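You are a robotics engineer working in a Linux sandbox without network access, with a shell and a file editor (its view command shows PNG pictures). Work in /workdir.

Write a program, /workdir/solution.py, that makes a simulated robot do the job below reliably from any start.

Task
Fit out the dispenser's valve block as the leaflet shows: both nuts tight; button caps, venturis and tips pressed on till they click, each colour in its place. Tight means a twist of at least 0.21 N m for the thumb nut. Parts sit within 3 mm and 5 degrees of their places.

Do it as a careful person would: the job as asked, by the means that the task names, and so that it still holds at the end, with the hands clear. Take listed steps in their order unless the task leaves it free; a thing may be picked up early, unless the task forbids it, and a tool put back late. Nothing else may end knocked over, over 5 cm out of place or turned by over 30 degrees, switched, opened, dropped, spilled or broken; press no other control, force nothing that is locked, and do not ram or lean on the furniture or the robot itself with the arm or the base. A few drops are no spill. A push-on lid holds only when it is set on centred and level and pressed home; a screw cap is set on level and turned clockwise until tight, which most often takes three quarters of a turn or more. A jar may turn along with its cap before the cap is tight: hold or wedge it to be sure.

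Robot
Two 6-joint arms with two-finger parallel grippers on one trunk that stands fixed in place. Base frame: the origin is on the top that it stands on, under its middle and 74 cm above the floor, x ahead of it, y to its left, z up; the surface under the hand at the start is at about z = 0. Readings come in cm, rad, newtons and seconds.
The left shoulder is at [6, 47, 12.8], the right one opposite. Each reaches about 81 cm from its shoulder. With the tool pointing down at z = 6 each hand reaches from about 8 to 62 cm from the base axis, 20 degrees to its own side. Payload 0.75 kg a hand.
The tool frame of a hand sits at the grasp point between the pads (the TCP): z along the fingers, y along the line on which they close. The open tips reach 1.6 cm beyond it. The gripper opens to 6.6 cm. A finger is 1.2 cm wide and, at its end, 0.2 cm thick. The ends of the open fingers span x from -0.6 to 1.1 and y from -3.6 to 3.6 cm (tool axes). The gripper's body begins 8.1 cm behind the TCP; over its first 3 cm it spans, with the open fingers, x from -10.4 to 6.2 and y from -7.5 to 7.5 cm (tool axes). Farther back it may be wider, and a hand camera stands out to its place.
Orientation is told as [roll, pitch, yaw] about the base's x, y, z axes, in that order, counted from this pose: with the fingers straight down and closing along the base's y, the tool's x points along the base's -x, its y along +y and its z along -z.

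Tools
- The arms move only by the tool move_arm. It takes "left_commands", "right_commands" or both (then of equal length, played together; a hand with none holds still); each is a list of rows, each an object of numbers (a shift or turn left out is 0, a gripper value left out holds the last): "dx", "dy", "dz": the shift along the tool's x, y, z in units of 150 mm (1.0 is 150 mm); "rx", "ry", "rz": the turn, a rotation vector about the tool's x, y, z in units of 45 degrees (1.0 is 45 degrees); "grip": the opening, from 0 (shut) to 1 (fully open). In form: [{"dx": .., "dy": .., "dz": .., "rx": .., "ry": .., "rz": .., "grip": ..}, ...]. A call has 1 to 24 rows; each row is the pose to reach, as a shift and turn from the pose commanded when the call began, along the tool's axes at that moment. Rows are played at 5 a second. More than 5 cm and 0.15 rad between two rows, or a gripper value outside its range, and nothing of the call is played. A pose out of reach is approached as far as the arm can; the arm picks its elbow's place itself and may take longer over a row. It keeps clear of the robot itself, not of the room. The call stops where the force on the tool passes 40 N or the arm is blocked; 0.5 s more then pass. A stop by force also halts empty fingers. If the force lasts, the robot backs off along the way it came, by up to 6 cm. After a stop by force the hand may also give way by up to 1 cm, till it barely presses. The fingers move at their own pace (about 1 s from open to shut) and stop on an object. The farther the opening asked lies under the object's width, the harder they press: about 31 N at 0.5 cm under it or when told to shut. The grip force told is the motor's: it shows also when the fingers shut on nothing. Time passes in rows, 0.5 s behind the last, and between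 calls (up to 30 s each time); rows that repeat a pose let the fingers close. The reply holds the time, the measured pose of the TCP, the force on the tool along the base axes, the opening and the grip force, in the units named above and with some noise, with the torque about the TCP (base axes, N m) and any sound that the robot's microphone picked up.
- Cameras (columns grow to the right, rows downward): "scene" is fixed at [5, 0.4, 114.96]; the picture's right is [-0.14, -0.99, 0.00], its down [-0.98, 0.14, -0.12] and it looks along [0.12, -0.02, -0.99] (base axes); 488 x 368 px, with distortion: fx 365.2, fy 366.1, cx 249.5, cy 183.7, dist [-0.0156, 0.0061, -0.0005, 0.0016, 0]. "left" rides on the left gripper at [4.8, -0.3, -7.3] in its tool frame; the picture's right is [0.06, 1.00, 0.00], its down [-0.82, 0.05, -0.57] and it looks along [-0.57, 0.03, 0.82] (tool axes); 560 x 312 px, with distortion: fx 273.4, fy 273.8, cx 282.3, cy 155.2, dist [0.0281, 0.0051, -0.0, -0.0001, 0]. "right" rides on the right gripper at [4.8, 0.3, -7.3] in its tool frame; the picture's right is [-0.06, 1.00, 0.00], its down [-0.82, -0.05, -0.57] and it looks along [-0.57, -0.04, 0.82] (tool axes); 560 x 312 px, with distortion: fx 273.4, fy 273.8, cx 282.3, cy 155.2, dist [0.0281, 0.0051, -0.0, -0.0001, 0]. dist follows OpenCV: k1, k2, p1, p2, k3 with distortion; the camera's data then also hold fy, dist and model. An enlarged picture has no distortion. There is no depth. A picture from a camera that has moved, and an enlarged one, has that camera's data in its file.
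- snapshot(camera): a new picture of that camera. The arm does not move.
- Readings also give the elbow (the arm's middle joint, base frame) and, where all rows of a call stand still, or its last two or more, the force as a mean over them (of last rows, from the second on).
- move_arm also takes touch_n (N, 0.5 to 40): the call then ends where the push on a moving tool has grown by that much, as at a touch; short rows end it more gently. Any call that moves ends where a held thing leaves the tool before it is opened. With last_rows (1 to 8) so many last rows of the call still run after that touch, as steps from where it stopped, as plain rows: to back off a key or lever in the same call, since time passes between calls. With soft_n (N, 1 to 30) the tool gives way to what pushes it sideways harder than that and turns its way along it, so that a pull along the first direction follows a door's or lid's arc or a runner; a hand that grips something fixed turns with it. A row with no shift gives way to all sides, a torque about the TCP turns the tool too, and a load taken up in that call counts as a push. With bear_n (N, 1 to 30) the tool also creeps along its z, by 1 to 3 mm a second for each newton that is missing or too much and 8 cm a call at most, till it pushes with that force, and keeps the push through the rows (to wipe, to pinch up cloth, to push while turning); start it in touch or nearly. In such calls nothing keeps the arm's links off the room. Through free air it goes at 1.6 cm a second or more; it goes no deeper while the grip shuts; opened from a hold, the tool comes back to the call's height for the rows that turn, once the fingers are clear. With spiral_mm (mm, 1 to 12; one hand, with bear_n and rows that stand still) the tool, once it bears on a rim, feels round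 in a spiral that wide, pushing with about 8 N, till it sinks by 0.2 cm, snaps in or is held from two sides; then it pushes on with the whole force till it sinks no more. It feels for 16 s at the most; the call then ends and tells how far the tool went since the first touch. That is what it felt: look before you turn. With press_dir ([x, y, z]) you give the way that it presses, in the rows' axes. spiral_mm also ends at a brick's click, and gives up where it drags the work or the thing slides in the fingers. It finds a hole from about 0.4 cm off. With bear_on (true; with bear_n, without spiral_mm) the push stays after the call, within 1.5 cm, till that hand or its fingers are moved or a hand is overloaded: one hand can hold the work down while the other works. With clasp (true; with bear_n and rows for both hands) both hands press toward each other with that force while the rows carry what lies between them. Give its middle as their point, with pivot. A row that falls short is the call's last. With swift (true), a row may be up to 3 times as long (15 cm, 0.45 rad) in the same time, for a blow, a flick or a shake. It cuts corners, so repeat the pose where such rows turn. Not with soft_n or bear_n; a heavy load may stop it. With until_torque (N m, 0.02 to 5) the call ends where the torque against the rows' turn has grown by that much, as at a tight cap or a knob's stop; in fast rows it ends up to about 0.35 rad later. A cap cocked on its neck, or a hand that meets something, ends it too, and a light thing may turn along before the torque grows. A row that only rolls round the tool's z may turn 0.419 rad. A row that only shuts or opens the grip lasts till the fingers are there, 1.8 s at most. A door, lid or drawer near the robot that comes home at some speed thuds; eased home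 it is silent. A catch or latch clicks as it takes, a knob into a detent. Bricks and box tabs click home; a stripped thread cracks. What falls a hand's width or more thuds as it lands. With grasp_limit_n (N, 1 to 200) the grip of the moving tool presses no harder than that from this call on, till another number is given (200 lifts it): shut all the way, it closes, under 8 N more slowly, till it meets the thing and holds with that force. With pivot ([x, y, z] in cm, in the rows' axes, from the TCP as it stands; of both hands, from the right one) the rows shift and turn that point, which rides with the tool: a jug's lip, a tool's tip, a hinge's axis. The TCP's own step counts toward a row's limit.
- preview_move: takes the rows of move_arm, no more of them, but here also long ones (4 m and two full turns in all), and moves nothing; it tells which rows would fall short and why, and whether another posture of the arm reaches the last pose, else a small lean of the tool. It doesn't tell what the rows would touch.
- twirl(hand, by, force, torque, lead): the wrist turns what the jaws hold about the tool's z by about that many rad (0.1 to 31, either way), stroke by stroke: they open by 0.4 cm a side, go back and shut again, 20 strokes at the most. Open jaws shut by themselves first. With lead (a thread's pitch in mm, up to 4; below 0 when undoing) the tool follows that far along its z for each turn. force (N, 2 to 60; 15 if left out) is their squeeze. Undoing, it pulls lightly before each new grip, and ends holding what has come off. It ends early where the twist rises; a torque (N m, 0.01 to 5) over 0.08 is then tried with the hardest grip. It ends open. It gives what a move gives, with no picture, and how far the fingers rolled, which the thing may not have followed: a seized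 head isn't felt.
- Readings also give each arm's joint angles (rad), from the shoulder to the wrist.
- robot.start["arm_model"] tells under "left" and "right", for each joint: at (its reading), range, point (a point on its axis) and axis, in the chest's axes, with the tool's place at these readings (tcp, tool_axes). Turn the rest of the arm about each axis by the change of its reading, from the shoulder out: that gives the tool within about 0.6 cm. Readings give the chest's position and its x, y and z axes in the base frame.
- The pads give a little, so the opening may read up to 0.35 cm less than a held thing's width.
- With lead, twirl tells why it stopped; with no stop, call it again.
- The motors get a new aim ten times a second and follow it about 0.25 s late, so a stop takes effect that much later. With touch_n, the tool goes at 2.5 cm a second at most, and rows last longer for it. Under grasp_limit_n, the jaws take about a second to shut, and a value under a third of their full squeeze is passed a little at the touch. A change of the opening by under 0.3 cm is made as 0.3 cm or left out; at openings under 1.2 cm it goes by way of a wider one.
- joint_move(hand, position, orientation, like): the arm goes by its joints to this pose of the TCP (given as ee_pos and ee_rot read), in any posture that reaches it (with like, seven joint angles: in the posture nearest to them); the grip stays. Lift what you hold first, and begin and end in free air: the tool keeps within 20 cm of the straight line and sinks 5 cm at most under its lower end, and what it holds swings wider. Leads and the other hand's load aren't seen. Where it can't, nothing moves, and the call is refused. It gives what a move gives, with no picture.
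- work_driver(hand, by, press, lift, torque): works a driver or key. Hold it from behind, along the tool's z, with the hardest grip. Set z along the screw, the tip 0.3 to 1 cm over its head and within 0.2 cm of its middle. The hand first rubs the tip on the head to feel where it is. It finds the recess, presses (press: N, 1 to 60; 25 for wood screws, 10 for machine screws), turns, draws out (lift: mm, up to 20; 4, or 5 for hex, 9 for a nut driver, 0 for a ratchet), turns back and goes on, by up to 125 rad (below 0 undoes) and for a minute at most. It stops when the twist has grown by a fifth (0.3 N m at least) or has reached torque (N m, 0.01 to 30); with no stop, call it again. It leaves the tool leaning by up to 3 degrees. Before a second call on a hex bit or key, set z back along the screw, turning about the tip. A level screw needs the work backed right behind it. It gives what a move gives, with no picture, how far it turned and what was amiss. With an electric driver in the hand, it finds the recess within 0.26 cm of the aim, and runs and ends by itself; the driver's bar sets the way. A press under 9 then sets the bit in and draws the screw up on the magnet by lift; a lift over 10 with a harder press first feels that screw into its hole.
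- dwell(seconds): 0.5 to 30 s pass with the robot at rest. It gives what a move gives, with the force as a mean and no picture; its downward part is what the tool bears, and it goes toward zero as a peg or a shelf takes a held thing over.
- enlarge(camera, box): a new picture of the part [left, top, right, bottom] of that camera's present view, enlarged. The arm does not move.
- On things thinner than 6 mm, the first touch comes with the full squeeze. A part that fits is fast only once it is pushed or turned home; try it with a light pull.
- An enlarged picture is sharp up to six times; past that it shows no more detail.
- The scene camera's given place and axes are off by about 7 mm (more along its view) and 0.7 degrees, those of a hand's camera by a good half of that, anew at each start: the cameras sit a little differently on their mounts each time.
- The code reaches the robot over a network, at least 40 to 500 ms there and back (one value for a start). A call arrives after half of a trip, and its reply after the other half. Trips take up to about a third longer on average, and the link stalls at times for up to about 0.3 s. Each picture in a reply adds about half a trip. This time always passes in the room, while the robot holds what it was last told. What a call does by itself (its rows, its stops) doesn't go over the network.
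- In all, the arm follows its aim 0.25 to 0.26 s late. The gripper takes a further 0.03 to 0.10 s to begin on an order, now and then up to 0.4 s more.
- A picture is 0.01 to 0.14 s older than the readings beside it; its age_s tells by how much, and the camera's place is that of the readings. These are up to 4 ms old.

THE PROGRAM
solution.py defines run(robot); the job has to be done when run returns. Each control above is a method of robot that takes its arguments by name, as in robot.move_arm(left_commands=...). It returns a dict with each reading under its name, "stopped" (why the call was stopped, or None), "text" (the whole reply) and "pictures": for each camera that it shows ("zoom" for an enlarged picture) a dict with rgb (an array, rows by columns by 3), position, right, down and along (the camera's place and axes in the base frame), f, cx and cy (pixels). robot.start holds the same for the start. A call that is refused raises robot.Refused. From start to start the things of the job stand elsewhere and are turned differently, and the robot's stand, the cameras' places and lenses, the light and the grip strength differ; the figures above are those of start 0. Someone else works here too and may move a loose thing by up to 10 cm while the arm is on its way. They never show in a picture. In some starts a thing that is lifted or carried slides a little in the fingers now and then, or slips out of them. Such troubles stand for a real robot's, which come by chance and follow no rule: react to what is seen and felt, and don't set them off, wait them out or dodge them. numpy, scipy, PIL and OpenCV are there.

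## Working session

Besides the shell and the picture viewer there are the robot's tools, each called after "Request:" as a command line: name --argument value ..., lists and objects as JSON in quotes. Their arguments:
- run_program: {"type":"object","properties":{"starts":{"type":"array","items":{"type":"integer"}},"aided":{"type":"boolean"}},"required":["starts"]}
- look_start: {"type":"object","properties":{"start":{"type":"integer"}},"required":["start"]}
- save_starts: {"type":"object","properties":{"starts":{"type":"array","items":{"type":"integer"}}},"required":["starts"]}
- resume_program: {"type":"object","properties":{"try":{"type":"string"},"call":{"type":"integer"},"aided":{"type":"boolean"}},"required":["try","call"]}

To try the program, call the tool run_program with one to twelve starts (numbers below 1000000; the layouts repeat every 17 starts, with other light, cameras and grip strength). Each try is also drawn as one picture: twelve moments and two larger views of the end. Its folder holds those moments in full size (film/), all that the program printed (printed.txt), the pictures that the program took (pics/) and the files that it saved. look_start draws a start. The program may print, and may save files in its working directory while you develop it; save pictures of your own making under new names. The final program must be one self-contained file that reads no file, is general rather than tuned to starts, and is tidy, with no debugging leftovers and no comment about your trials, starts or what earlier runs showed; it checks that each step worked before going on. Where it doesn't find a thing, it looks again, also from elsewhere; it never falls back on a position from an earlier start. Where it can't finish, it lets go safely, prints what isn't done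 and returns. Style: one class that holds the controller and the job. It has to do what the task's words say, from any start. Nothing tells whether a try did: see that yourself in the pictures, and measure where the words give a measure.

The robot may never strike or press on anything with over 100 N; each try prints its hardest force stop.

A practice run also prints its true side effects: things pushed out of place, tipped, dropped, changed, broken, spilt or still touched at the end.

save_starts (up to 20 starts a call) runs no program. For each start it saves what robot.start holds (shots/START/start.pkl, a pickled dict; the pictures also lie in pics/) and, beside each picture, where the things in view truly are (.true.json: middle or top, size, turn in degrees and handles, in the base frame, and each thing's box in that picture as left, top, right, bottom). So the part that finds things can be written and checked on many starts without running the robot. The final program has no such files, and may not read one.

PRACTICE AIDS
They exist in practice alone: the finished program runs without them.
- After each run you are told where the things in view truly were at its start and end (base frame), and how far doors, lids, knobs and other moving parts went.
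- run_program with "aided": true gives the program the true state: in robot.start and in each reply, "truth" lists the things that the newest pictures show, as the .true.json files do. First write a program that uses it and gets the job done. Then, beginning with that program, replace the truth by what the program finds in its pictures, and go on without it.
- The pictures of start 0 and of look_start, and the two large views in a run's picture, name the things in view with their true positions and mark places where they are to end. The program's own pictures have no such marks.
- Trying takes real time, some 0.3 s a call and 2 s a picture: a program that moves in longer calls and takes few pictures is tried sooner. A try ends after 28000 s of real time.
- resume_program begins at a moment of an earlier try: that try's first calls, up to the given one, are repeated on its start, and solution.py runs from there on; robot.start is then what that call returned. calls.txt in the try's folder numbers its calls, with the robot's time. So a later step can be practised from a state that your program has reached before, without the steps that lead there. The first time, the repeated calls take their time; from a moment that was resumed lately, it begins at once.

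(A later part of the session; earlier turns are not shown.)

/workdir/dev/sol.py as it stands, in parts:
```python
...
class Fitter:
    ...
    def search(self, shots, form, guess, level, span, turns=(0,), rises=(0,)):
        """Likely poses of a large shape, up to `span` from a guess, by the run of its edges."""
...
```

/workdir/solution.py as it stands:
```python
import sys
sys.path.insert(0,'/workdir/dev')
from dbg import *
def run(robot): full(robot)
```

```bash
cd /workdir && sed -n 1660,2040p dev/sol.py
```

```text
        if part.state == 'held':
            holds, spans = np.concatenate([[inverse(part.in_hand)], holds]), np.r_[part.span, spans]
            start = {hand: [SimpleNamespace(cost=np.inf if k else 0) for k in range(len(holds))]
                     for hand in SIDE if self.held[hand] is part}
        else:
            start = {hand: self.ways_to_take(hand, part, holds, spans, solids) for hand in SIDE}
        slope = np.arccos(-holds[:, 2, 2].clip(-1, 1))
        fitting = np.where(slope < (0.08 if part.kind == 'nut' else 0.72), 0.5 * slope ** 2, np.inf)
        seats = [self.seat(part.kind, place) for place in places]
        ends = {hand: self.ease(hand, part, seats, holds, spans, solids, SLACKS[1]) for hand in SIDE}
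        end = {hand: (ends[hand][0] + fitting).min(0) for hand in SIDE}

        def cheapest(hand, costs, frames, tools, places):
            costs = costs + [take.cost for take in start[hand]]
            row, k = np.unravel_index(costs.argmin(), costs.shape)
            return SimpleNamespace(hand=hand, cost=costs[row, k], take=start[hand][k], goal=frames[row],
                                   put=tools[row, k], place=places[row] if places else None)

        moves = [cheapest(hand, ends[hand][0] + fitting, seats, ends[hand][1], places) for hand in start if seating]
        ideal = min(end[hand].min() for hand in SIDE)
        for count, enough in ((5, ideal + DETOUR + 0.7), (16, 10)):
            if any(move.cost < enough for move in moves) or (part.kind, part.state) == ('plate', 'loose'):
                break
            frames, detour = self.stops(part, solids, count)
            stops = {hand: self.ease(hand, part, frames, holds, spans, solids, SLACKS[0]) for hand in SIDE}
            onward = detour + (30 if part.state == 'held' or len(part.trail) < 6 else np.inf)
            for _ in range(3):
                after = {hand: np.minimum(end[hand], (stops[hand][0] + onward[:, None]).min(0)) for hand in SIDE}
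                onward = np.minimum.reduce([onward] + [detour + (stops[hand][0] + after[hand]).min(1) for hand in SIDE])
            moves += [cheapest(hand, stops[hand][0] + onward[:, None], frames, stops[hand][1], None) for hand in start]
        return min((move for move in moves if np.isfinite(move.cost)), key=lambda move: move.cost, default=None)

    def open_places(self, kind, colour=None):
        return [place for place, wanted in enumerate(COLOURS[kind])
                if (kind, place) not in self.done and colour in (None, wanted)]

    def within_reach(self, part, solids):
        """Whether either hand could take a part that lay among these obstacles."""
        return any(np.isfinite(take.cost) for hand in SIDE
                   for take in self.ways_to_take(hand, part, *grips(part.kind), solids))

    def ways_to_shove(self, part, solids):
        """Ways to shove a part with the shut fingers, which come down behind it; the easiest first."""
        points, centre = np.vstack([surface(body) for body in bodies([part])]), centre_of(part)
        (turns, lean), steps, shoves = attitudes(), np.arange(13) * 0.5, []
        turns = turns @ pose((-PAD_X, 0, -FINGERTIP))
        fingers, level = apply(turns, hand_points(SHUT)[0]), points[:, 2].min() + 0.55
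        beside = level + fingers[..., 2] < (centre[2] + 1 if lies(part.frame) else points[:, 2].max() + 0.6)
        for way in apply(spin(2, np.arctan2(*part.frame[1::-1, 2])), circle(1, 0, 12)):
            room = gaps(points + np.multiply.outer(steps, way)[:, None] + (0, 0, 0.3), solids, 0.1).min(1)
            length = steps[np.cumprod(room > min(room[0], 0) - 0.1).sum() - 1]
            rear = ((centre - points) @ way).max() + np.where(beside, fingers @ way, 0).max(1) + 0.15
            tools, along = pose(np.r_[centre[:2], level] - np.outer(rear, way)) @ turns, abs(way @ part.frame[:3, 2])
            awkward = lean ** 2 + 3 * turns[:, 2, 0] ** 2 + (turns[:, :3, 0] @ way) ** 2 + 4 * along * (1 - along)
            awkward[turns[:, :3, 2] @ way < -0.4] = np.inf
            for hand, shift in itertools.product(SIDE, np.outer([run for run in (2, 3.5, 6) if run <= length], way)):
                moves = np.outer((0, 0, 0.5, 1, 1), shift) + np.outer((1, 0, 0, 0, 1), (0, 0, HOVER + 1))
                paths = pose(moves)[:, None] @ tools
                cost = self.strain(hand, paths, SHUT, 0.5).max(0) + awkward
                able = np.flatnonzero(np.isfinite(cost))
                if len(able):
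                    room = self.room(paths[:, able], SHUT, solids, most=0.5).min(0)
                    cost = np.where(room > 0.05, cost[able] + 6 * (0.5 - room) ** 2, np.inf)
                    shoves.append(SimpleNamespace(hand=hand, cost=cost.min() - 0.15 * norm(shift),
                                                  goal=pose(shift - 0.3 * way) @ part.frame,
                                                  path=paths[:, able[cost.argmin()]]))
        return sorted((shove for shove in shoves if np.isfinite(shove.cost)), key=lambda shove: shove.cost)
    # ---------------------------------------------------------------- handling

    def holding(self, hand):
        """Whether the fingers still press, and stand as far apart as the held part is wide."""
        return (self.held[hand] is not None and self.reply[hand + '_gripper_force'] > 3
                and abs(self.width(hand) - self.held[hand].span + 0.12) < 0.4)

    def take(self, part, hand, take):
        """Pick a part up, unless it has gone from where it was seen."""
        tool, back, tips = take.tool, pose(HOVER * take.way), [(0, 0, 1)]
        planned = turned(part.kind, part.frame, take.turn)
        self.make_way(hand)
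        if not self.travel(hand, back @ tool, True, take.opening):
            return
        part.examined = False
        self.tried[hand].append(tool)
        seen = self.settle(self.close_ups(hand, part, part.frame), part, part.frame)
        if seen.count > 20 and (seen.score < 0.45 or norm(middle(part.kind, seen.rested) - centre_of(part)) > 0.7):
            return
        if seen.score > 0.65:
            tool, part.frame = seen.frame @ inverse(part.frame) @ tool, seen.rested
        tight = self.room(tool, take.opening, self.obstacles(part), most=1.0) < 0.4 and take.way[2] < 1
        self.nudge(hand, back @ tool, tips, 0.1 if tight else 0.5)
        if self.glide(hand, tool) and (self.tool(hand) - tool)[2, 3] < 0.5:
            self.nudge(hand, tool, tips, 0.1)
            if self.miss(hand, tool, tips) < 0.25:
                self.grip(hand, 0)
                part.state, part.span, self.held[hand] = 'held', take.span, part
                part.in_hand = inverse(self.tool(hand)) @ tool @ inverse(take.tool) @ planned
        if self.holding(hand):
            self.tried[hand].pop()
        else:
            part.state, self.held[hand] = 'loose', None
            self.grip(hand, take.opening)
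        self.glide(hand, back @ tool, 0.6, False)

    def shove(self, part):
        """Shove a part that the fingers can't get round toward a place where they can; False if there is no way."""
        solids = self.obstacles(part)
        shoves = self.ways_to_shove(part, solids)
        useful = (shove for shove in shoves if self.within_reach(new_part(part.kind, None, shove.goal), solids))
        shove = next(itertools.chain(useful, shoves), None)
        if shove:
            hand, path = shove.hand, shove.path
            self.make_way(hand)
            if self.travel(hand, path[0], True, SHUT):
                self.nudge(hand, path[0], [(0, 0, FINGERTIP)], 0.15)
                if self.follow(hand, self.timed(hand, backward(hand, path), 0.08), touch_n=15):
                    part.frame = shove.goal
                self.tried[hand].append(path[1])
                part.examined = False
        return shove is not None

    def let_go(self, hand, opening, state):
        """Take the push off the held part, open the fingers and lift them clear."""
        part, self.held[hand] = self.held[hand], None
        self.follow(hand, [self.joints(hand)], False)
        part.state, part.frame = state, self.tool(hand) @ part.in_hand
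        self.grip(hand, opening)
        self.glide(hand, lifted(self.tool(hand), 4.0 if part.kind == 'venturi' else 3.0), 0.5)

    @staticmethod
    def aligned(part, tool, goal):
        """The tool pose next to this one that puts the held part on its goal."""
        if part.kind == 'plate':
            return goal @ inverse(part.in_hand)
        now = tool @ part.in_hand
        turn = Rotation.align_vectors([goal[:3, 2]], [now[:3, 2]])[0].as_rotvec()
        return pose(goal[:3, 3], turn) @ pose(-now[:3, 3]) @ tool

    def still_fits(self, part, move):
        """Whether the part lies in the fingers near enough to how the move was planned to leave the hand room."""
        tool = self.aligned(part, move.put, move.goal)
        change = twist(inverse(move.put) @ tool)
        return (norm(change[:3]) < 0.6 and norm(change[3:]) < (0.05 if part.kind == 'nut' else 0.1)
                and self.room(tool, part.span, self.obstacles()) > -0.2)

    def put_down(self, part, move):
        """Set the held part on the table, and look whether it stays so."""
        hand = move.hand
        if not self.travel(hand, lifted(move.put, 1.0), True):
            return
        if self.look_in_hand(hand) and not self.still_fits(part, move):
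            return
        tool = self.aligned(part, move.put, move.goal)
        if self.glide(hand, lifted(tool, -0.1), 0.1) and self.holding(hand):
            self.let_go(hand, part.span + SLACKS[0], 'loose')
            rested = tool @ part.in_hand if part.kind == 'nut' else move.goal
            part.frame = pose((centre_of(part) - middle(part.kind, rested)) * (1, 1, 0)) @ rested
            seen = self.settle(self.close_ups(hand, part, part.frame), part, part.frame)
            part.frame = seen.rested if seen.score > 0.7 else part.frame
            part.examined, part.setbacks = seen.score > 0.7 and not part.setbacks, 0
            part.trail.append(move.goal)

    def line_up(self, part, move, shift):
        """Bring the held part just over its seat; gives the tool pose that would seat it."""
        hand, above, tool = move.hand, ENTRY[part.kind] + 0.3, None
        for _ in range(3):
            shots = self.holding(hand) and self.look_in_hand(hand)
            if not shots or not self.still_fits(part, move):
                return None
            goal = pose(shift) @ self.block_here(shots[0]) @ inverse(self.block) @ move.goal
            tool = self.aligned(part, move.put, goal)
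            points = apply(part.in_hand, [(0, y, 0) for _, y in STUDS] if part.kind == 'plate' else [(0, 0, 0)])
            if self.miss(hand, lifted(tool, above), points) < 0.085:
                break
            self.glide(hand, lifted(tool, above))
            self.nudge(hand, lifted(tool, above), points, 0.07)
        return tool

    def height(self, hand, tool):
        """How far the held part is above where this tool pose would have it."""
        return ((self.tool(hand) - tool) @ self.held[hand].in_hand)[2, 3]

    def beyond(self, hand, tool, force):
        """How far past a tool pose the soft joints have to aim to press the held part down with a force."""
        point = (tool @ self.held[hand].in_hand)[:3, 3]
        return 1.4 * GIVE * torques(hand, backward(hand, tool), point, (0, 0, -force))

    def push(self, hand, tool, force):
        return self.play(hand, [self.at_rest(hand, backward(hand, tool)) + self.beyond(hand, tool, force)] * 3)

    def stir(self, hand, tool):
        """Move the held part round in a small spiral under a light push, so that it slips off a rim."""
        angles = np.arange(20) * np.pi / 4
        spiral = np.linspace(0.15, 0.4, 20)[:, None] * np.c_[np.cos(angles), np.sin(angles), 0 * angles]
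        path = backward(hand, pose(np.vstack([spiral, (0, 0, 0)])) @ tool)
        return self.follow(hand, path + self.beyond(hand, tool, 3))

    def enter(self, part, hand, tool):
        """Lower the held part into its seat and press it home; False if it doesn't go."""
        rest = THREAD if part.kind == 'nut' else 0.0
        tool, entry = lifted(tool, rest), ENTRY[part.kind] - rest
        for stirs_left in (2, 1, 0):
            moved = self.glide(hand, lifted(tool, max(entry - 0.9, -0.15)), 0.15)
            if self.clicked or moved and self.height(hand, tool) < entry - 0.33:
                break
            if not (moved and stirs_left and self.stir(hand, lifted(tool, entry - 0.35))):
                return self.clicked
        if not self.clicked and entry > 1.2 and not self.glide(hand, tool, 0.15):
            return self.clicked
        if part.kind not in SNAPPING:
            return any(self.push(hand, tool, force) and self.height(hand, tool) < 0.35 for force in (4, 7))
        for force in (6, 10, 14, 18, 22, 26):
            if self.clicked or not self.push(hand, tool, force):
                break
        return self.clicked

    def insert(self, part, move):
        """Fit the held part in its place; if it won't go in, it is lifted off again."""
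        hand, above, self.clicked = move.hand, ENTRY[part.kind] + 0.6, False
        if not self.travel(hand, lifted(move.put, above), True):
            return
        shift = 0.1 * circle(1, 0, 3)[part.setbacks % 3] * (part.setbacks > 1)
        tool = self.line_up(part, move, shift)
        if (tool is not None and self.enter(part, hand, tool) and (self.holding(hand) or self.clicked)
                and (part.kind != 'nut' or self.screw_down(hand, tool @ part.in_hand))):
            self.let_go(hand, part.span + SLACKS[part.kind != 'plate'], 'seated')
            self.confirm(part, move)
        else:
            part.setbacks += 1
            if tool is not None:
                self.glide(hand, lifted(self.tool(hand), above - self.height(hand, tool)), 0.3)

    def on_seat(self, hand, part, seat):
        """The pose in which a part shows on or over its seat."""
        shots = self.close_ups(hand, part, seat)
        seat = self.block_here(shots[0]) @ inverse(self.block) @ seat
        spread = (0.1, 0.1, 0.5, 0.03, 0.03, 0.3 if part.kind == 'nut' else 0.01)
        form, others = FORMS[part.kind], self.occluders(part)
        guesses = [self.slide(shots, form, lifted(seat, rise) @ spin(2, turn), seat, (0.21, 0.21), others)
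                   for rise in (0, 0.6, 1.2) for turn in ((0, 0.26, -0.26) if part.kind == 'nut' else (0,))]
        fits = [self.fit(shots, form, guess, spread, others=others) for guess in guesses]
        found = max(fits, key=lambda found: found.score)
        found.rise = apply(inverse(seat) @ found.frame, skin(part.kind) * (1, 1, 0))[:, 2].max()
        return found

    def confirm(self, part, move):
        """Look whether a part that was let go sits in its place.  A click or a tight thread tells more
        than a dim picture."""
        found = self.on_seat(move.hand, part, move.goal)
        shows = found.rise < 0.45 if found.score > (0.7 if part.kind == 'nut' else 0.5) else part.kind == 'nut'
        if self.clicked if part.kind in SNAPPING else shows:
            part.frame = move.goal
            self.done.add((part.kind, move.place))
        else:
            part.state, part.frame, part.examined = 'loose', found.frame, False

    def regrip(self, hand, seat, rise, off_axis):
        """Open the fingers, roll them back lobe by lobe as far as the wrist goes, and take the nut anew."""
        part, sense = self.held[hand], -SIDE[hand]
        self.grip(hand, part.span + SLACKS[0])
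        self.roll(hand, -LOBE * int((sense * self.joints(hand)[5] + 2.8) / LOBE), 15)
        part.in_hand = pose((off_axis, 0, sum(HOLDS['nut']) + 0.15), (0, np.pi, 0))
        tool = self.aligned(part, self.tool(hand), pose(seat[:3, 3] + (0, 0, rise)))
        self.nudge(hand, tool, [(0, 0, 1)], 0.08)
        self.grip(hand, 0)

    def screw_down(self, hand, seat):
        """Run the nut down its stud, stroke by stroke, and when it is snug tighten it with the middle of
        the pads, as hard as they hold.  False if it turns on and on."""
        rise, snug, torques_left = THREAD, False, [TIGHT, 0.85 * TIGHT, 0.75 * TIGHT]
        while rise > -0.4 and torques_left:
            self.regrip(hand, seat, max(rise, 0), PAD_X * snug)
            held, sink = self.holding(hand), PITCH * 0.75
            if held and snug and self.roll(hand, LOBE, 24, pivot=[PAD_X, 0, 0], until_torque=torques_left.pop(0)):
                return True
            snug = held and not snug and self.roll(hand, 6 * LOBE, 24, sink * (rise > 0), until_torque=SNUG)
            rise -= sink
        return not torques_left

    # ---------------------------------------------------------------- the job

    def carry(self, part, move):
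        """Bring the part that was just taken to its goal, planning anew when it slides or won't go in."""
        hand = move.hand
        for _ in range(8):
            if not self.holding(hand) or move is None:
                break
            (self.put_down if move.place is None else self.insert)(part, move)
            if self.holding(hand):
                move = self.plan(part, move.place is not None and part.setbacks < 4)
        if self.holding(hand):
            self.set_aside(hand)
        elif self.held[hand]:
            print(f'A {part.kind} has left the fingers: looking for it.')
            wanted = self.known(part.kind, part.colour)
            part.state, self.held[hand] = 'gone', None
            self.look_for(part, self.tool(hand)[:3, 3], wanted)

    def set_aside(self, hand):
        """Lower whatever the hand holds onto a free place, just as it lies in the fingers."""
        part, tool = self.held[hand], self.tool(hand)
        for place in self.free_places(self.obstacles(), tool[:3, 3]):
            points = apply(tool, np.vstack([self.carried(hand), hand_points(self.width(hand))[0]]))
            down = pose(np.r_[(place - tool[:3, 3])[:2], -points[:, 2].min()]) @ tool
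            if np.isfinite(self.strain(hand, down)) and self.travel(hand, lifted(down, 2)):
                self.glide(hand, down, 0.15)
                break
        self.let_go(hand, part.span + SLACKS[0], 'loose')

    def move_on(self, part, seating=True):
        """Look at a part closely or, if that is done, move it once; False if there is no way to."""
        if not part.examined:
            self.examine(part)
            return True
        move = self.plan(part, seating)
        if move:
            self.take(part, move.hand, move.take)
            self.carry(part, move)
        return move is not None

    def shift_away(self, part):
        """Move a part that is in the way, or will be hard to get at, to a free place."""
        place = centre_of(part)
        for _ in range(6):
            if part.state != 'loose' or norm(centre_of(part) - place) > 3 or not self.move_on(part, False):
                break
        return part.state != 'loose' or norm(centre_of(part) - place) > 3

    def make_room(self, part):
        """Move away a loose neighbour that keeps the fingers from a part."""
        others = [other for other in self.those('loose') if other is not part and other.kind != 'plate'
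                  and gaps(centre_of(other), bodies([part]), 9.0) < 8 and self.open_places(other.kind, other.colour)]
        return any(self.shift_away(other) for other in sorted(
            others, key=lambda other: norm(centre_of(other) - centre_of(part))))

    def clear_ahead(self, kind):
        """Move away the parts of later steps that the parts of this step would shut in."""
        fitted = bodies(new_part(kind, None, self.seat(kind, place)) for place in self.open_places(kind))
        for part in self.those('loose'):
            if (part.kind != kind and part.state == 'loose' and self.open_places(part.kind, part.colour)
                    and gaps(centre_of(part), fitted, 15.0) < 14):
                fixed = self.scenery() + [crate(frame, BOARD_BODY) for frame in self.boards]
                if self.within_reach(part, fixed) and not self.within_reach(part, fixed + fitted):
                    self.shift_away(part)

    def fit_out(self, kind):
        """Do one step of the leaflet; False if it couldn't be finished."""
        searches, stuck = [(32, 0.1), None, (24, 0.4), None, (19, 0.15)], []
        self.clear_ahead(kind)
        for _ in range(16 * len(COLOURS[kind]) + 12):
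            if not self.open_places(kind):
                return True
            parts = [part for part in self.those('loose', kind) if self.open_places(kind, part.colour)
                     and not any(part is other for other in stuck)]
            if parts:
                part = max(parts, key=lambda part: part.merit + part.examined)
                stuck += [] if self.move_on(part) else [part]
            elif any(self.make_room(part) or self.shove(part) for part in stuck if part.state == 'loose'):
                stuck = []
            elif searches:
                search, stuck = searches.pop(0), []
                self.survey(*search) if search else self.search_block(kind)
            else:
                break
        return not self.open_places(kind)

    def work(self):
        """Find the block, learn the arms, find the parts, and fit them in the leaflet's order."""
        if self.locate_block() and self.learn('right') and self.learn('left'):
            self.survey()
            all(self.fit_out(kind) for kind in COLOURS)
        for hand in SIDE:
            self.make_way(OTHER[hand])
        left = [f'{len(self.open_places(kind))} x {kind}' for kind in COLOURS if self.open_places(kind)]
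        print('Not fitted: ' + ', '.join(left) if left else 'The valve block is fitted out.')


def run(robot):
    Fitter(robot).work()
```

```bash
cd /workdir && cat dev/build.py; tail -c 200 dev/parts/50_plan.py | cat -A | tail -3; head -3 dev/parts/60_hands.py | cat -A; head -3 dev/parts/70_job.py | cat -A
```

```text
import glob
open('/workdir/dev/sol.py','w').write(''.join(open(f).read() for f in sorted(glob.glob('/workdir/dev/parts/*.py'))))
ame,$
                                                  path=paths[:, able[cost.argmin()]]))$
        return sorted((shove for shove in shoves if np.isfinite(shove.cost)), key=lambda shove: shove.cost)$
    # ---------------------------------------------------------------- handling$
$
    def holding(self, hand):$
$
    # ---------------------------------------------------------------- the job$
$
```

```bash
cd /workdir && echo "" >> dev/parts/50_plan.py && python dev/build.py && cp dev/sol.py solution.py && cp dev/sol.py dev/sol_v4.py && python - <<'E'
import ast,re,collections
src=open('/workdir/solution.py').read()
print('lines',src.count('\n'),'max len',max(map(len,src.splitlines())))
tree=ast.parse(src)
names=collections.Counter(re.findall(r'[A-Za-z_][A-Za-z_0-9]*',src))
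for n in ast.walk(tree):
    if isinstance(n,(ast.FunctionDef,ast.ClassDef)) and names[n.name]<2: print('unused def',n.name)
    if isinstance(n,ast.Name) and isinstance(n.ctx,ast.Store) and names[n.id]<2: print('unused name',n.id,n.lineno)
for f in ast.walk(tree):
    if isinstance(f,ast.FunctionDef):
        st={n.id for n in ast.walk(f) if isinstance(n,ast.Name) and isinstance(n.ctx,ast.Store)}|{a.arg for a in f.args.args}
        ld={n.id for n in ast.walk(f) if isinstance(n,ast.Name) and isinstance(n.ctx,ast.Load)}
        for x in st-ld-{'_'}: print('unused local',f.name,x)
print([ (i+1,l) for i,l in enumerate(src.splitlines()) if re.search(r'open\(|pickle|truth|\bimport os|np\.load|imread|debug|TODO|print\(',l)])
print([ (i+1,l) for i,l in enumerate(src.splitlines()) if l!=l.rstrip()])
E
grep -n -B2 "# -----" solution.py | head -50
```

```text
lines 2038 max len 120
unused def __init__
[(1953, "            print(f'A {part.kind} has left the fingers: looking for it.')"), (2034, "        print('Not fitted: ' + ', '.join(left) if left else 'The valve block is fitted out.')")]
[]
538-        self.boards, self.parts, self.done, self.clicked = [], [], set(), False
539-
540:    # ---------------------------------------------------------------- readings
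--
575-        return self.reply[hand + '_width']
576-
577:    # ---------------------------------------------------------------- room to move
--
631-        return np.where((spare.min(-1) > 0) & (near > berth), cost, np.inf)
632-
633:    # ---------------------------------------------------------------- moving
--
811-        return None
812-
813:    # ---------------------------------------------------------------- seeing
--
977-        return [frame for _, frame in sorted(found, key=lambda item: -item[0])]
978-
979:    # ---------------------------------------------------------------- calibration
--
1095-            self.travel(other, PARK[other])
1096-
1097:    # ---------------------------------------------------------------- finding the parts
--
1306-        self.revise(shots)
1307-
1308:    # ---------------------------------------------------------------- looking closely
--
1562-        return found.frame if found.score > 0.45 else self.block
1563-
1564:    # ---------------------------------------------------------------- planning
--
1726-        return sorted((shove for shove in shoves if np.isfinite(shove.cost)), key=lambda shove: shove.cost)
1727-
1728:    # ---------------------------------------------------------------- handling
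--
1937-        return not torques_left
1938-
1939:    # ---------------------------------------------------------------- the job
```

Request:
run_program --starts '[140,141,142,143,144,145,146,147,148,149,150,151]' --aided false

```text
start 140: the program ran to its end; ended at 1796 s after 1074 calls; force stops 0; side effects: none; picture: runs/051_start140/film.png
truly, at the start (base frame, cm): inlet strainer middle [46.6, 30.6, 1.4], turned 136.0 degrees; inlet strainer middle [22.8, 20.6, 1.4], turned 104.0 degrees; inlet strainer middle [48.3, 16.9, 1.4], turned 81.0 degrees; inlet strainer middle [22.9, 28.4, 1.4], turned 3.0 degrees; retaining plate middle [45.4, -11.2, 1.8], turned -91.0 degrees; venturi middle [35.4, 42.4, 1.2], turned -39.0 degrees; metering tip middle [38.4, -23.6, 0.8], turned 104.0 degrees; button cap middle [49.6, -22.7, 0.9], turned 13.0 degrees; venturi middle [18.0, 14.8, 1.2], turned 78.0 degrees; metering tip middle [21.5, -36.3, 0.8], turned 158.0 degrees; button cap middle [27.7, -52.7, 0.9], turned -170.0 degrees; venturi middle [16.2, 33.2, 1.2], turned 23.0 degrees; metering tip middle [46.7, -34.0, 0.8], turned 80.0 degrees; button cap middle [29.8, -35.1, 2.7], turned 0.0 degrees; venturi middle [27.0, 24.2, 1.2], turned 85.0 degrees; metering tip middle [36.5, -54.1, 0.7], turned -7.0 degrees
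truly, at the end (base frame, cm): inlet strainer middle [33.5, -9.8, 5.5], turned 58.0 degrees; inlet strainer middle [33.5, 3.4, 5.5], turned 141.0 degrees; retaining plate middle [32.1, -6.5, 7.3], turned -90.0 degrees; venturi middle [27.2, 3.4, 6.9], turned 134.0 degrees; metering tip middle [23.9, 3.4, 5.6], turned 75.0 degrees; button cap middle [30.8, 3.4, 8.8], turned 118.0 degrees; venturi middle [27.2, -9.8, 6.9], turned -151.0 degrees; metering tip middle [23.9, -3.2, 5.6], turned 58.0 degrees; button cap middle [30.8, -3.2, 8.8], turned -124.0 degrees; venturi middle [27.2, -3.2, 6.9], turned 33.0 degrees; metering tip middle [23.9, -9.8, 5.6], turned 60.0 degrees; button cap middle [30.8, -9.8, 8.8], turned 45.0 degrees; venturi middle [27.2, -16.4, 6.9], turned -3.0 degrees; metering tip middle [23.9, -16.4, 5.6], turned 116.0 degrees; button cap middle [30.8, -16.4, 8.8], turned -172.0 degrees; thumb nut middle [32.1, 8.1, 8.4], turned 5.0 degrees
A venturi has left the fingers: looking for it.
A venturi has left the fingers: looking for it.
The valve block is fitted out.

start 141: the program ran to its end; ended at 1821 s after 1017 calls; force stops 0; side effects: none; picture: runs/051_start141/film.png
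truly, at the start (base frame, cm): inlet strainer middle [50.3, 17.5, 1.4], turned 7.0 degrees; inlet strainer middle [19.9, 28.8, 1.4], turned -25.0 degrees; inlet strainer middle [55.7, 29.7, 1.4], turned -95.0 degrees; retaining plate middle [44.5, 3.5, 1.8], turned -90.0 degrees; venturi middle [23.7, 49.6, 1.2], turned 135.0 degrees; metering tip middle [39.8, -44.7, 0.7], turned -70.0 degrees; button cap middle [49.3, -23.7, 0.9], turned 100.0 degrees; venturi middle [45.8, 26.8, 1.2], turned -176.0 degrees; metering tip middle [25.6, -35.8, 0.8], turned -121.0 degrees; venturi middle [41.2, 22.5, 1.2], turned 76.0 degrees; metering tip middle [45.9, -35.9, 0.8], turned 169.0 degrees; button cap middle [39.8, -14.1, 0.9], turned -148.0 degrees; venturi middle [51.3, 36.0, 1.2], turned 73.0 degrees; metering tip middle [46.4, -39.6, 0.7], turned -1.0 degrees; button cap middle [50.6, -1.4, 0.9], turned -151.0 degrees; thumb nut middle [50.1, -13.3, 0.8], turned -24.0 degrees
truly, at the end (base frame, cm): inlet strainer middle [33.5, 0.3, 5.5], turned 22.0 degrees; inlet strainer middle [33.5, 6.8, 5.5], turned -19.0 degrees; retaining plate middle [32.1, 3.6, 7.3], turned -90.0 degrees; venturi middle [27.2, 6.8, 6.9], turned 15.0 degrees; metering tip middle [23.9, 13.4, 5.6], turned -100.0 degrees; button cap middle [30.8, 13.4, 8.8], turned 84.0 degrees; venturi middle [27.2, -6.4, 6.9], turned -41.0 degrees; metering tip middle [23.9, 6.8, 5.6], turned 124.0 degrees; button cap middle [30.8, 6.8, 8.8], turned 68.0 degrees; venturi middle [27.2, 0.2, 6.9], turned -15.0 degrees; metering tip middle [23.9, 0.2, 5.6], turned -7.0 degrees; button cap middle [30.8, 0.2, 8.8], turned -163.0 degrees; venturi middle [27.2, 13.4, 6.9], turned 14.0 degrees; metering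 tip middle [23.9, -6.4, 5.6], turned -20.0 degrees; button cap middle [30.8, -6.4, 8.8], turned 104.0 degrees; thumb nut middle [32.1, -11.1, 8.4], turned -129.0 degrees
The valve block is fitted out.

start 142: the program ran to its end; ended at 1969 s after 1028 calls; force stops 0; side effects: none; picture: runs/051_start142/film.png
truly, at the start (base frame, cm): inlet strainer middle [16.5, 38.4, 1.4], turned -18.0 degrees; inlet strainer middle [34.7, 12.3, 1.4], turned -51.0 degrees; inlet strainer middle [35.4, 18.4, 1.4], turned 154.0 degrees; retaining plate middle [42.1, -1.9, 1.8], turned -95.0 degrees; venturi middle [29.5, 19.5, 1.2], turned -9.0 degrees; button cap middle [28.5, -48.2, 0.9], turned 44.0 degrees; venturi middle [40.3, 22.9, 1.2], turned 163.0 degrees; metering tip middle [32.3, 7.4, 0.8], turned -165.0 degrees; button cap middle [42.7, -42.7, 0.9], turned 25.0 degrees; venturi middle [9.2, 28.6, 1.2], turned -171.0 degrees; metering tip middle [43.0, -26.7, 0.8], turned -75.0 degrees; button cap middle [19.5, -26.9, 0.9], turned 16.0 degrees; venturi middle [48.8, 25.0, 1.2], turned 55.0 degrees; metering tip middle [32.6, -17.1, 0.8], turned -47.0 degrees; button cap middle [31.5, -26.7, 2.7], turned 62.0 degrees; thumb nut middle [37.0, -22.1, 0.8], turned -105.0 degrees
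truly, at the end (base frame, cm): inlet strainer middle [28.5, -11.4, 5.5], turned 23.0 degrees; inlet strainer middle [28.5, -4.8, 5.5], turned -177.0 degrees; retaining plate middle [27.1, -1.5, 7.3], turned -90.0 degrees; venturi middle [22.2, -4.8, 6.9], turned -1.0 degrees; metering tip middle [18.9, 8.4, 5.6], turned 14.0 degrees; button cap middle [25.8, 8.4, 8.8], turned 29.0 degrees; venturi middle [22.2, 1.8, 6.9], turned 78.0 degrees; metering tip middle [18.9, 1.8, 5.6], turned -21.0 degrees; button cap middle [25.8, 1.8, 8.8], turned -20.0 degrees; venturi middle [22.2, 8.4, 6.9], turned 0.0 degrees; metering tip middle [18.9, -4.8, 5.6], turned -81.0 degrees; button cap middle [25.8, -4.8, 8.8], turned 16.0 degrees; venturi middle [22.2, -11.4, 6.9], turned 5.0 degrees; metering tip middle [18.9, -11.4, 5.6], turned -69.0 degrees; button cap middle [25.8, -11.4, 8.8], turned 121.0 degrees; thumb nut middle [27.1, 13.1, 8.4], turned -144.0 degrees
The valve block is fitted out.

start 143: the program ran to its end; ended at 1875 s after 1134 calls; force stops 0; side effects: none; picture: runs/051_start143/film.png
truly, at the start (base frame, cm): inlet strainer middle [55.0, 33.2, 1.4], turned -21.0 degrees; inlet strainer middle [12.7, 34.0, 1.4], turned 76.0 degrees; inlet strainer middle [27.8, 27.5, 1.4], turned 142.0 degrees; retaining plate middle [46.5, 1.7, 1.8], turned -82.0 degrees; venturi middle [22.1, 21.3, 1.2], turned -3.0 degrees; metering tip middle [36.6, -9.5, 0.7], turned 179.0 degrees; button cap middle [46.1, -19.7, 0.9], turned -76.0 degrees; venturi middle [46.1, 38.3, 1.2], turned -12.0 degrees; metering tip middle [23.3, -28.0, 0.7], turned -147.0 degrees; button cap middle [32.4, -45.5, 1.3], turned 171.0 degrees; venturi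 middle [12.6, 21.3, 1.2], turned 105.0 degrees; metering tip middle [52.2, -27.3, 0.8], turned 12.0 degrees; button cap middle [39.8, -33.5, 2.7], turned -112.0 degrees; venturi middle [52.2, 44.4, 1.2], turned -3.0 degrees; metering tip middle [50.6, -22.9, 0.7], turned -7.0 degrees; thumb nut middle [25.6, -19.0, 0.8], turned 113.0 degrees
truly, at the end (base frame, cm): inlet strainer middle [33.5, -6.4, 5.5], turned -123.0 degrees; inlet strainer middle [33.5, 0.2, 5.5], turned -159.0 degrees; retaining plate middle [32.1, 3.6, 7.3], turned -90.0 degrees; venturi middle [27.2, 0.2, 6.9], turned -4.0 degrees; metering tip middle [23.9, 13.4, 5.6], turned -122.0 degrees; button cap middle [30.8, 13.4, 8.8], turned 119.0 degrees; venturi middle [27.2, -6.4, 6.9], turned 170.0 degrees; metering tip middle [23.9, 6.8, 5.6], turned -125.0 degrees; button cap middle [30.8, 6.8, 8.8], turned -171.0 degrees; venturi middle [27.2, 13.4, 6.9], turned 19.0 degrees; metering tip middle [23.9, 0.2, 5.6], turned -31.0 degrees; button cap middle [30.8, 0.2, 8.8], turned -82.0 degrees; venturi middle [27.2, 6.8, 6.9], turned 79.0 degrees; metering tip middle [23.9, -6.4, 5.6], turned -4.0 degrees; button cap middle [30.8, -6.4, 8.8], turned -159.0 degrees; thumb nut middle [32.1, 18.1, 8.4], turned 94.0 degrees
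The valve block is fitted out.

start 144: the program ran to its end; ended at 1627 s after 1010 calls; force stops 0; side effects: none; picture: runs/051_start144/film.png
truly, at the start (base frame, cm): inlet strainer middle [7.6, 11.0, 1.4], turned -123.0 degrees; inlet strainer middle [30.5, 10.4, 1.4], turned -151.0 degrees; retaining plate middle [32.2, -11.2, 1.8], turned -85.0 degrees; venturi middle [15.6, 31.6, 1.2], turned 101.0 degrees; metering tip middle [19.6, -29.3, 0.7], turned -75.0 degrees; button cap middle [30.8, -44.2, 2.7], turned -23.0 degrees; venturi middle [44.0, 43.3, 1.2], turned -154.0 degrees; metering tip middle [36.6, -35.9, 0.8], turned -107.0 degrees; button cap middle [40.2, -25.3, 0.9], turned 2.0 degrees; venturi middle [39.0, 16.6, 1.2], turned -99.0 degrees; metering tip middle [12.0, -23.9, 0.8], turned 65.0 degrees; button cap middle [23.6, -27.1, 0.9], turned -13.0 degrees; venturi middle [1.6, 25.6, 1.2], turned 34.0 degrees; metering tip middle [38.4, -40.2, 0.8], turned -13.0 degrees; button cap middle [13.3, -36.3, 0.9], turned 157.0 degrees; thumb nut middle [37.6, -48.1, 0.8], turned -174.0 degrees
truly, at the end (base frame, cm): inlet strainer middle [23.5, 3.4, 5.5], turned -90.0 degrees; retaining plate middle [22.2, -6.4, 7.3], turned -90.0 degrees; venturi middle [17.2, -3.2, 6.9], turned 90.0 degrees; metering tip middle [13.9, 3.4, 5.6], turned -18.0 degrees; button cap middle [20.8, 3.4, 8.8], turned 51.0 degrees; venturi middle [17.2, -16.4, 6.9], turned -135.0 degrees; metering tip middle [13.9, -3.2, 5.6], turned -64.0 degrees; button cap middle [20.8, -3.2, 8.8], turned -147.0 degrees; venturi middle [17.2, 3.4, 6.9], turned 119.0 degrees; metering tip middle [13.9, -9.8, 5.6], turned 93.0 degrees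; button cap middle [20.8, -9.8, 8.8], turned 32.0 degrees; venturi middle [17.2, -9.8, 6.9], turned 117.0 degrees; metering tip middle [13.9, -16.4, 5.7], turned -107.0 degrees; button cap middle [20.8, -16.4, 8.8], turned 111.0 degrees; thumb nut middle [22.1, -21.1, 8.4], turned 82.0 degrees; thumb nut middle [22.1, 8.1, 8.4], turned 5.0 degrees
A venturi has left the fingers: looking for it.
The valve block is fitted out.

start 145: the program ran to its end; ended at 1726 s after 1035 calls; force stops 0; side effects: none; picture: runs/051_start145/film.png
truly, at the start (base frame, cm): inlet strainer middle [37.7, 8.1, 1.4], turned 124.0 degrees; inlet strainer middle [41.2, 12.8, 1.4], turned 120.0 degrees; inlet strainer middle [36.4, 37.8, 1.4], turned 165.0 degrees; inlet strainer middle [48.4, 12.8, 1.4], turned -5.0 degrees; retaining plate middle [45.2, -7.2, 1.8], turned -89.0 degrees; venturi middle [22.6, 39.5, 1.2], turned -149.0 degrees; metering tip middle [26.1, -40.8, 0.7], turned -82.0 degrees; button cap middle [21.9, -28.5, 0.9], turned -135.0 degrees; venturi middle [22.4, 15.6, 1.2], turned -39.0 degrees; metering tip middle [48.1, -35.5, 0.7], turned -56.0 degrees; venturi middle [19.2, 31.9, 1.2], turned 3.0 degrees; metering tip middle [21.8, -37.0, 0.7], turned -60.0 degrees; button cap middle [31.4, -44.7, 2.7], turned 111.0 degrees; venturi middle [25.3, 25.9, 1.2], turned 174.0 degrees; metering tip middle [37.6, -11.4, 0.8], turned 88.0 degrees; button cap middle [50.4, -43.2, 0.9], turned 15.0 degrees
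truly, at the end (base frame, cm): retaining plate middle [32.1, -6.4, 7.3], turned -90.0 degrees; venturi middle [27.2, -3.2, 6.9], turned 134.0 degrees; metering tip middle [23.9, 3.4, 5.6], turned 4.0 degrees; button cap middle [30.8, 3.4, 8.8], turned -150.0 degrees; venturi middle [27.2, -9.8, 6.9], turned 178.0 degrees; metering tip middle [23.9, -3.2, 5.6], turned -5.0 degrees; button cap middle [30.8, -3.2, 8.8], turned -82.0 degrees; venturi middle [27.2, -16.4, 6.9], turned 3.0 degrees; metering tip middle [23.9, -9.8, 5.6], turned -35.0 degrees; button cap middle [30.8, -9.8, 8.8], turned 157.0 degrees; venturi middle [27.2, 3.4, 6.9], turned 0.0 degrees; metering tip middle [23.9, -16.4, 5.7], turned -46.0 degrees; button cap middle [30.8, -16.4, 8.8], turned 105.0 degrees; thumb nut middle [32.1, 8.1, 8.4], turned -175.0 degrees; thumb nut middle [32.1, -21.1, 8.4], turned 169.0 degrees; tip board middle [37.1, -38.2, 0.9], turned -91.0 degrees
The valve block is fitted out.

start 146: the program ran to its end; ended at 1641 s after 1005 calls; force stops 0; side effects: none; picture: runs/051_start146/film.png
truly, at the start (base frame, cm): inlet strainer middle [57.6, 24.2, 1.4], turned -158.0 degrees; inlet strainer middle [24.5, 27.1, 1.4], turned -113.0 degrees; inlet strainer middle [63.6, 16.6, 1.4], turned -41.0 degrees; inlet strainer middle [15.2, 12.8, 1.4], turned 160.0 degrees; retaining plate middle [44.3, -6.3, 1.8], turned -85.0 degrees; venturi middle [27.3, 44.1, 1.2], turned -17.0 degrees; metering tip middle [35.0, -24.1, 0.8], turned -86.0 degrees; button cap middle [49.5, -39.0, 0.9], turned 14.0 degrees; venturi middle [18.9, 35.5, 1.2], turned 140.0 degrees; metering tip middle [48.8, -26.9, 0.7], turned -34.0 degrees; venturi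 middle [51.4, 18.5, 1.2], turned 120.0 degrees; metering tip middle [49.9, -30.6, 0.8], turned -21.0 degrees; button cap middle [22.5, -25.3, 0.9], turned -63.0 degrees; venturi middle [57.1, 30.3, 1.2], turned 106.0 degrees; metering tip middle [26.5, -28.2, 0.7], turned -143.0 degrees; button cap middle [22.3, -31.8, 0.9], turned 5.0 degrees
truly, at the end (base frame, cm): inlet strainer middle [33.5, -3.2, 5.5], turned -127.0 degrees; inlet strainer middle [33.5, 3.4, 5.5], turned -100.0 degrees; retaining plate middle [32.1, -6.5, 7.3], turned -90.0 degrees; venturi middle [27.2, 3.4, 6.9], turned 169.0 degrees; metering tip middle [23.9, 3.4, 5.6], turned 93.0 degrees; button cap middle [30.8, 3.4, 8.8], turned 75.0 degrees; venturi middle [27.2, -9.8, 6.9], turned 87.0 degrees; metering tip middle [23.9, -3.2, 5.6], turned -6.0 degrees; button cap middle [30.8, -3.2, 8.8], turned -64.0 degrees; venturi middle [27.2, -16.4, 6.9], turned 175.0 degrees; metering tip middle [23.9, -9.8, 5.6], turned -177.0 degrees; button cap middle [30.8, -9.8, 8.8], turned -147.0 degrees; venturi middle [27.2, -3.2, 6.9], turned 102.0 degrees; metering tip middle [23.9, -16.4, 5.6], turned -176.0 degrees; button cap middle [30.8, -16.4, 8.8], turned 51.0 degrees; thumb nut middle [32.1, -21.1, 8.4], turned -98.0 degrees
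The valve block is fitted out.

start 147: the program ran to its end; ended at 1572 s after 972 calls; force stops 0; side effects: none; picture: runs/051_start147/film.png
truly, at the start (base frame, cm): inlet strainer middle [49.2, 15.5, 1.4], turned 60.0 degrees; inlet strainer middle [50.7, 30.5, 1.4], turned 54.0 degrees; inlet strainer middle [51.0, 10.1, 1.4], turned 93.0 degrees; inlet strainer middle [37.4, 12.3, 1.4], turned -37.0 degrees; retaining plate middle [43.2, -9.4, 1.8], turned -89.0 degrees; venturi middle [18.4, 17.4, 1.2], turned 171.0 degrees; metering tip middle [36.6, -18.3, 0.7], turned 174.0 degrees; button cap middle [25.7, -47.6, 0.9], turned 28.0 degrees; venturi middle [20.9, 25.1, 1.2], turned 4.0 degrees; metering tip middle [25.5, -41.7, 0.7], turned 174.0 degrees; button cap middle [41.6, -50.8, 1.3], turned 177.0 degrees; venturi middle [28.9, 14.2, 1.2], turned 163.0 degrees; metering tip middle [26.4, -38.1, 0.8], turned -78.0 degrees; venturi middle [44.1, 10.7, 1.2], turned 2.0 degrees; button cap middle [50.6, -14.8, 0.9], turned 25.0 degrees; thumb nut middle [35.3, -25.2, 0.8], turned -4.0 degrees
truly, at the end (base frame, cm): inlet strainer middle [33.5, -9.8, 5.5], turned 59.0 degrees; inlet strainer middle [33.5, -16.4, 5.5], turned 47.0 degrees; inlet strainer middle [33.5, 3.4, 5.5], turned -112.0 degrees; retaining plate middle [32.2, -6.6, 7.3], turned -90.0 degrees; venturi middle [27.2, -3.2, 6.9], turned 91.0 degrees; metering tip middle [23.9, 3.4, 5.6], turned 31.0 degrees; button cap middle [30.8, 3.4, 8.8], turned 27.0 degrees; venturi middle [27.2, 3.4, 6.9], turned 34.0 degrees; metering tip middle [23.9, -3.2, 5.6], turned 18.0 degrees; button cap middle [30.8, -3.2, 8.8], turned 64.0 degrees; venturi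 middle [27.2, -9.8, 6.9], turned -41.0 degrees; metering tip middle [23.9, -9.8, 5.6], turned -79.0 degrees; button cap middle [30.8, -9.8, 8.8], turned -129.0 degrees; venturi middle [27.2, -16.4, 6.9], turned -11.0 degrees; metering tip middle [23.9, -16.4, 5.6], turned -26.0 degrees; button cap middle [30.8, -16.4, 8.8], turned 55.0 degrees
The valve block is fitted out.

start 148: the program ran to its end; ended at 1888 s after 1051 calls; force stops 0; side effects: none; picture: runs/051_start148/film.png
truly, at the start (base frame, cm): inlet strainer middle [14.6, 20.2, 1.4], turned 18.0 degrees; inlet strainer middle [12.9, 12.4, 1.4], turned -65.0 degrees; inlet strainer middle [45.1, 40.1, 1.4], turned -128.0 degrees; inlet strainer middle [56.9, 30.3, 1.4], turned 39.0 degrees; retaining plate middle [44.5, -6.5, 1.8], turned -90.0 degrees; metering tip middle [33.1, -26.3, 0.8], turned 14.0 degrees; button cap middle [49.2, -48.4, 0.9], turned -114.0 degrees; venturi middle [56.1, 20.0, 1.2], turned -18.0 degrees; metering tip middle [52.3, -34.7, 0.8], turned -150.0 degrees; button cap middle [35.7, -36.5, 2.7], turned -70.0 degrees; venturi middle [23.5, 34.1, 1.2], turned 163.0 degrees; metering tip middle [48.4, -35.9, 0.7], turned -34.0 degrees; button cap middle [41.1, -42.3, 2.7], turned 65.0 degrees; venturi middle [17.6, 30.5, 1.2], turned -93.0 degrees; metering tip middle [21.4, -46.0, 0.7], turned -71.0 degrees; button cap middle [38.9, -16.5, 0.9], turned -3.0 degrees
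truly, at the end (base frame, cm): inlet strainer middle [33.5, 3.5, 5.5], turned -84.0 degrees; retaining plate middle [32.1, -6.5, 7.3], turned -90.0 degrees; venturi middle [27.2, -3.2, 6.9], turned 46.0 degrees; metering tip middle [23.9, 3.4, 5.6], turned 91.0 degrees; button cap middle [30.8, 3.4, 8.8], turned -24.0 degrees; venturi middle [27.2, -16.4, 6.9], turned -109.0 degrees; metering tip middle [23.9, -3.2, 5.6], turned 31.0 degrees; button cap middle [30.8, -3.2, 8.8], turned -54.0 degrees; venturi middle [27.2, 3.4, 6.9], turned 29.0 degrees; metering tip middle [23.9, -9.8, 5.6], turned -3.0 degrees; button cap middle [30.8, -9.8, 8.8], turned 118.0 degrees; venturi middle [27.2, -9.8, 6.9], turned 11.0 degrees; metering tip middle [23.9, -16.4, 5.6], turned 59.0 degrees; button cap middle [30.8, -16.4, 8.8], turned -61.0 degrees; thumb nut middle [32.1, 8.1, 8.4], turned 2.0 degrees; thumb nut middle [32.1, -21.1, 8.4], turned -7.0 degrees
A tip has left the fingers: looking for it.
The valve block is fitted out.

start 149: the program ran to its end; ended at 1720 s after 1040 calls; force stops 0; side effects: none; picture: runs/051_start149/film.png
truly, at the start (base frame, cm): inlet strainer middle [15.0, 25.4, 1.4], turned -45.0 degrees; inlet strainer middle [17.9, 6.2, 1.4], turned 57.0 degrees; inlet strainer middle [21.6, 13.4, 1.4], turned -177.0 degrees; inlet strainer middle [11.8, 34.5, 1.4], turned -115.0 degrees; retaining plate middle [43.0, -8.3, 1.8], turned -89.0 degrees; venturi middle [17.2, 16.5, 1.2], turned 81.0 degrees; metering tip middle [23.8, -51.2, 0.7], turned -45.0 degrees; button cap middle [21.7, -26.9, 0.9], turned 123.0 degrees; venturi middle [54.6, 22.7, 1.1], turned 84.0 degrees; metering tip middle [48.0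, -47.5, 0.7], turned -29.0 degrees; button cap middle [28.5, -30.0, 2.7], turned -85.0 degrees; venturi middle [49.0, 12.4, 1.2], turned -27.0 degrees; metering tip middle [23.0, -47.5, 0.7], turned -169.0 degrees; button cap middle [32.7, -42.3, 2.7], turned -79.0 degrees; venturi middle [24.7, 24.6, 1.2], turned -55.0 degrees; metering tip middle [20.5, -21.7, 0.8], turned -120.0 degrees
truly, at the end (base frame, cm): retaining plate middle [32.0, -6.5, 7.3], turned -90.0 degrees; venturi middle [27.2, -3.2, 6.9], turned 63.0 degrees; metering tip middle [23.9, 3.4, 5.6], turned -154.0 degrees; button cap middle [30.8, 3.4, 8.8], turned 107.0 degrees; venturi middle [27.2, 3.4, 6.9], turned 42.0 degrees; metering tip middle [23.9, -3.2, 5.6], turned -108.0 degrees; button cap middle [30.8, -3.2, 8.8], turned -176.0 degrees; venturi middle [27.2, -16.4, 6.9], turned -71.0 degrees; metering tip middle [23.9, -9.8, 5.6], turned -31.0 degrees; button cap middle [30.8, -9.8, 8.8], turned -124.0 degrees; venturi middle [27.2, -9.8, 6.9], turned -119.0 degrees; metering tip middle [23.9, -16.4, 5.6], turned -11.0 degrees; button cap middle [30.8, -16.4, 8.8], turned -128.0 degrees; thumb nut middle [32.1, 8.1, 8.4], turned -40.0 degrees; thumb nut middle [32.1, -21.1, 8.4], turned -3.0 degrees; tip board middle [35.3, -37.2, 0.9], turned -93.0 degrees
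The valve block is fitted out.

start 150: the program ran to its end; ended at 1586 s after 991 calls; force stops 0; side effects: none; picture: runs/051_start150/film.png
truly, at the start (base frame, cm): inlet strainer middle [33.9, 41.4, 1.4], turned 115.0 degrees; inlet strainer middle [55.2, 22.8, 1.4], turned 156.0 degrees; inlet strainer middle [40.5, 13.3, 1.4], turned -131.0 degrees; inlet strainer middle [47.7, 36.7, 1.4], turned -41.0 degrees; retaining plate middle [42.7, -8.8, 1.8], turned -90.0 degrees; venturi middle [18.4, 19.5, 1.2], turned 26.0 degrees; metering tip middle [51.7, -32.1, 0.7], turned -30.0 degrees; button cap middle [34.1, -40.7, 2.7], turned 4.0 degrees; venturi middle [52.5, 28.5, 1.2], turned -56.0 degrees; metering tip middle [22.6, -27.5, 0.7], turned -103.0 degrees; button cap middle [39.4, -52.2, 0.9], turned -149.0 degrees; venturi middle [16.4, 37.5, 1.2], turned 111.0 degrees; metering tip middle [35.7, -51.7, 0.8], turned 25.0 degrees; button cap middle [49.5, -37.8, 0.9], turned 126.0 degrees; venturi middle [47.7, 21.1, 1.2], turned -101.0 degrees; metering tip middle [23.2, -39.4, 0.7], turned -68.0 degrees
truly, at the end (base frame, cm): inlet strainer middle [33.5, -16.4, 5.5], turned 40.0 degrees; inlet strainer middle [33.5, -9.8, 5.5], turned -173.0 degrees; inlet strainer middle [33.5, -3.1, 5.5], turned -70.0 degrees; inlet strainer middle [33.5, 3.4, 5.5], turned 4.0 degrees; retaining plate middle [32.1, -6.5, 7.3], turned -90.0 degrees; venturi middle [27.2, -3.2, 6.9], turned -33.0 degrees; metering tip middle [23.9, 3.4, 5.7], turned 28.0 degrees; button cap middle [30.8, 3.4, 8.8], turned 50.0 degrees; venturi middle [27.2, -9.8, 6.9], turned 170.0 degrees; metering tip middle [23.9, -3.2, 5.6], turned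 73.0 degrees; button cap middle [30.8, -3.2, 8.8], turned -104.0 degrees; venturi middle [27.2, -16.4, 6.9], turned 33.0 degrees; metering tip middle [23.9, -9.8, 5.6], turned -102.0 degrees; button cap middle [30.8, -9.8, 8.8], turned 172.0 degrees; venturi middle [27.2, 3.4, 6.9], turned 30.0 degrees; metering tip middle [23.9, -16.4, 5.6], turned -48.0 degrees
The valve block is fitted out.

start 151: the program ran to its end; ended at 1949 s after 1104 calls; force stops 0; side effects: none; picture: runs/051_start151/film.png
truly, at the start (base frame, cm): inlet strainer middle [46.1, 31.0, 1.4], turned -72.0 degrees; inlet strainer middle [41.5, 48.6, 1.4], turned -16.0 degrees; inlet strainer middle [16.0, 36.3, 1.4], turned -163.0 degrees; inlet strainer middle [29.9, 47.7, 1.4], turned -11.0 degrees; retaining plate middle [43.3, -0.3, 1.8], turned -83.0 degrees; venturi middle [36.1, 42.4, 1.2], turned -174.0 degrees; metering tip middle [42.5, -49.3, 0.7], turned 3.0 degrees; button cap middle [25.6, -21.0, 0.9], turned -112.0 degrees; venturi middle [15.1, 24.4, 1.2], turned 31.0 degrees; metering tip middle [26.2, -31.7, 0.7], turned -125.0 degrees; button cap middle [37.3, -10.5, 0.9], turned 95.0 degrees; venturi middle [19.9, 16.9, 1.2], turned 83.0 degrees; metering tip middle [48.0, -22.4, 0.7], turned -137.0 degrees; button cap middle [40.1, -32.8, 2.7], turned -87.0 degrees; venturi middle [51.4, 33.4, 1.2], turned -82.0 degrees; metering tip middle [50.2, -28.7, 0.8], turned 51.0 degrees
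truly, at the end (base frame, cm): inlet strainer middle [33.5, -4.8, 5.5], turned -48.0 degrees; retaining plate middle [32.2, -1.6, 7.3], turned -90.0 degrees; venturi middle [27.2, 8.4, 6.9], turned 49.0 degrees; metering tip middle [23.9, 8.5, 5.7], turned -83.0 degrees; button cap middle [30.8, 8.4, 8.8], turned -84.0 degrees; venturi middle [27.2, -11.4, 6.9], turned 154.0 degrees; metering tip middle [23.9, 1.8, 5.6], turned -6.0 degrees; button cap middle [30.8, 1.8, 8.8], turned -71.0 degrees; venturi middle [27.2, -4.8, 6.9], turned -5.0 degrees; metering tip middle [23.9, -4.8, 5.6], turned 11.0 degrees; button cap middle [30.8, -4.8, 8.8], turned -131.0 degrees; venturi middle [27.2, 1.8, 6.9], turned 135.0 degrees; metering tip middle [23.9, -11.4, 5.6], turned -22.0 degrees; button cap middle [30.8, -11.4, 8.8], turned -97.0 degrees; thumb nut middle [32.1, 13.1, 8.4], turned -174.0 degrees; thumb nut middle [32.1, -16.1, 8.4], turned 4.0 degrees
The valve block is fitted out.
```

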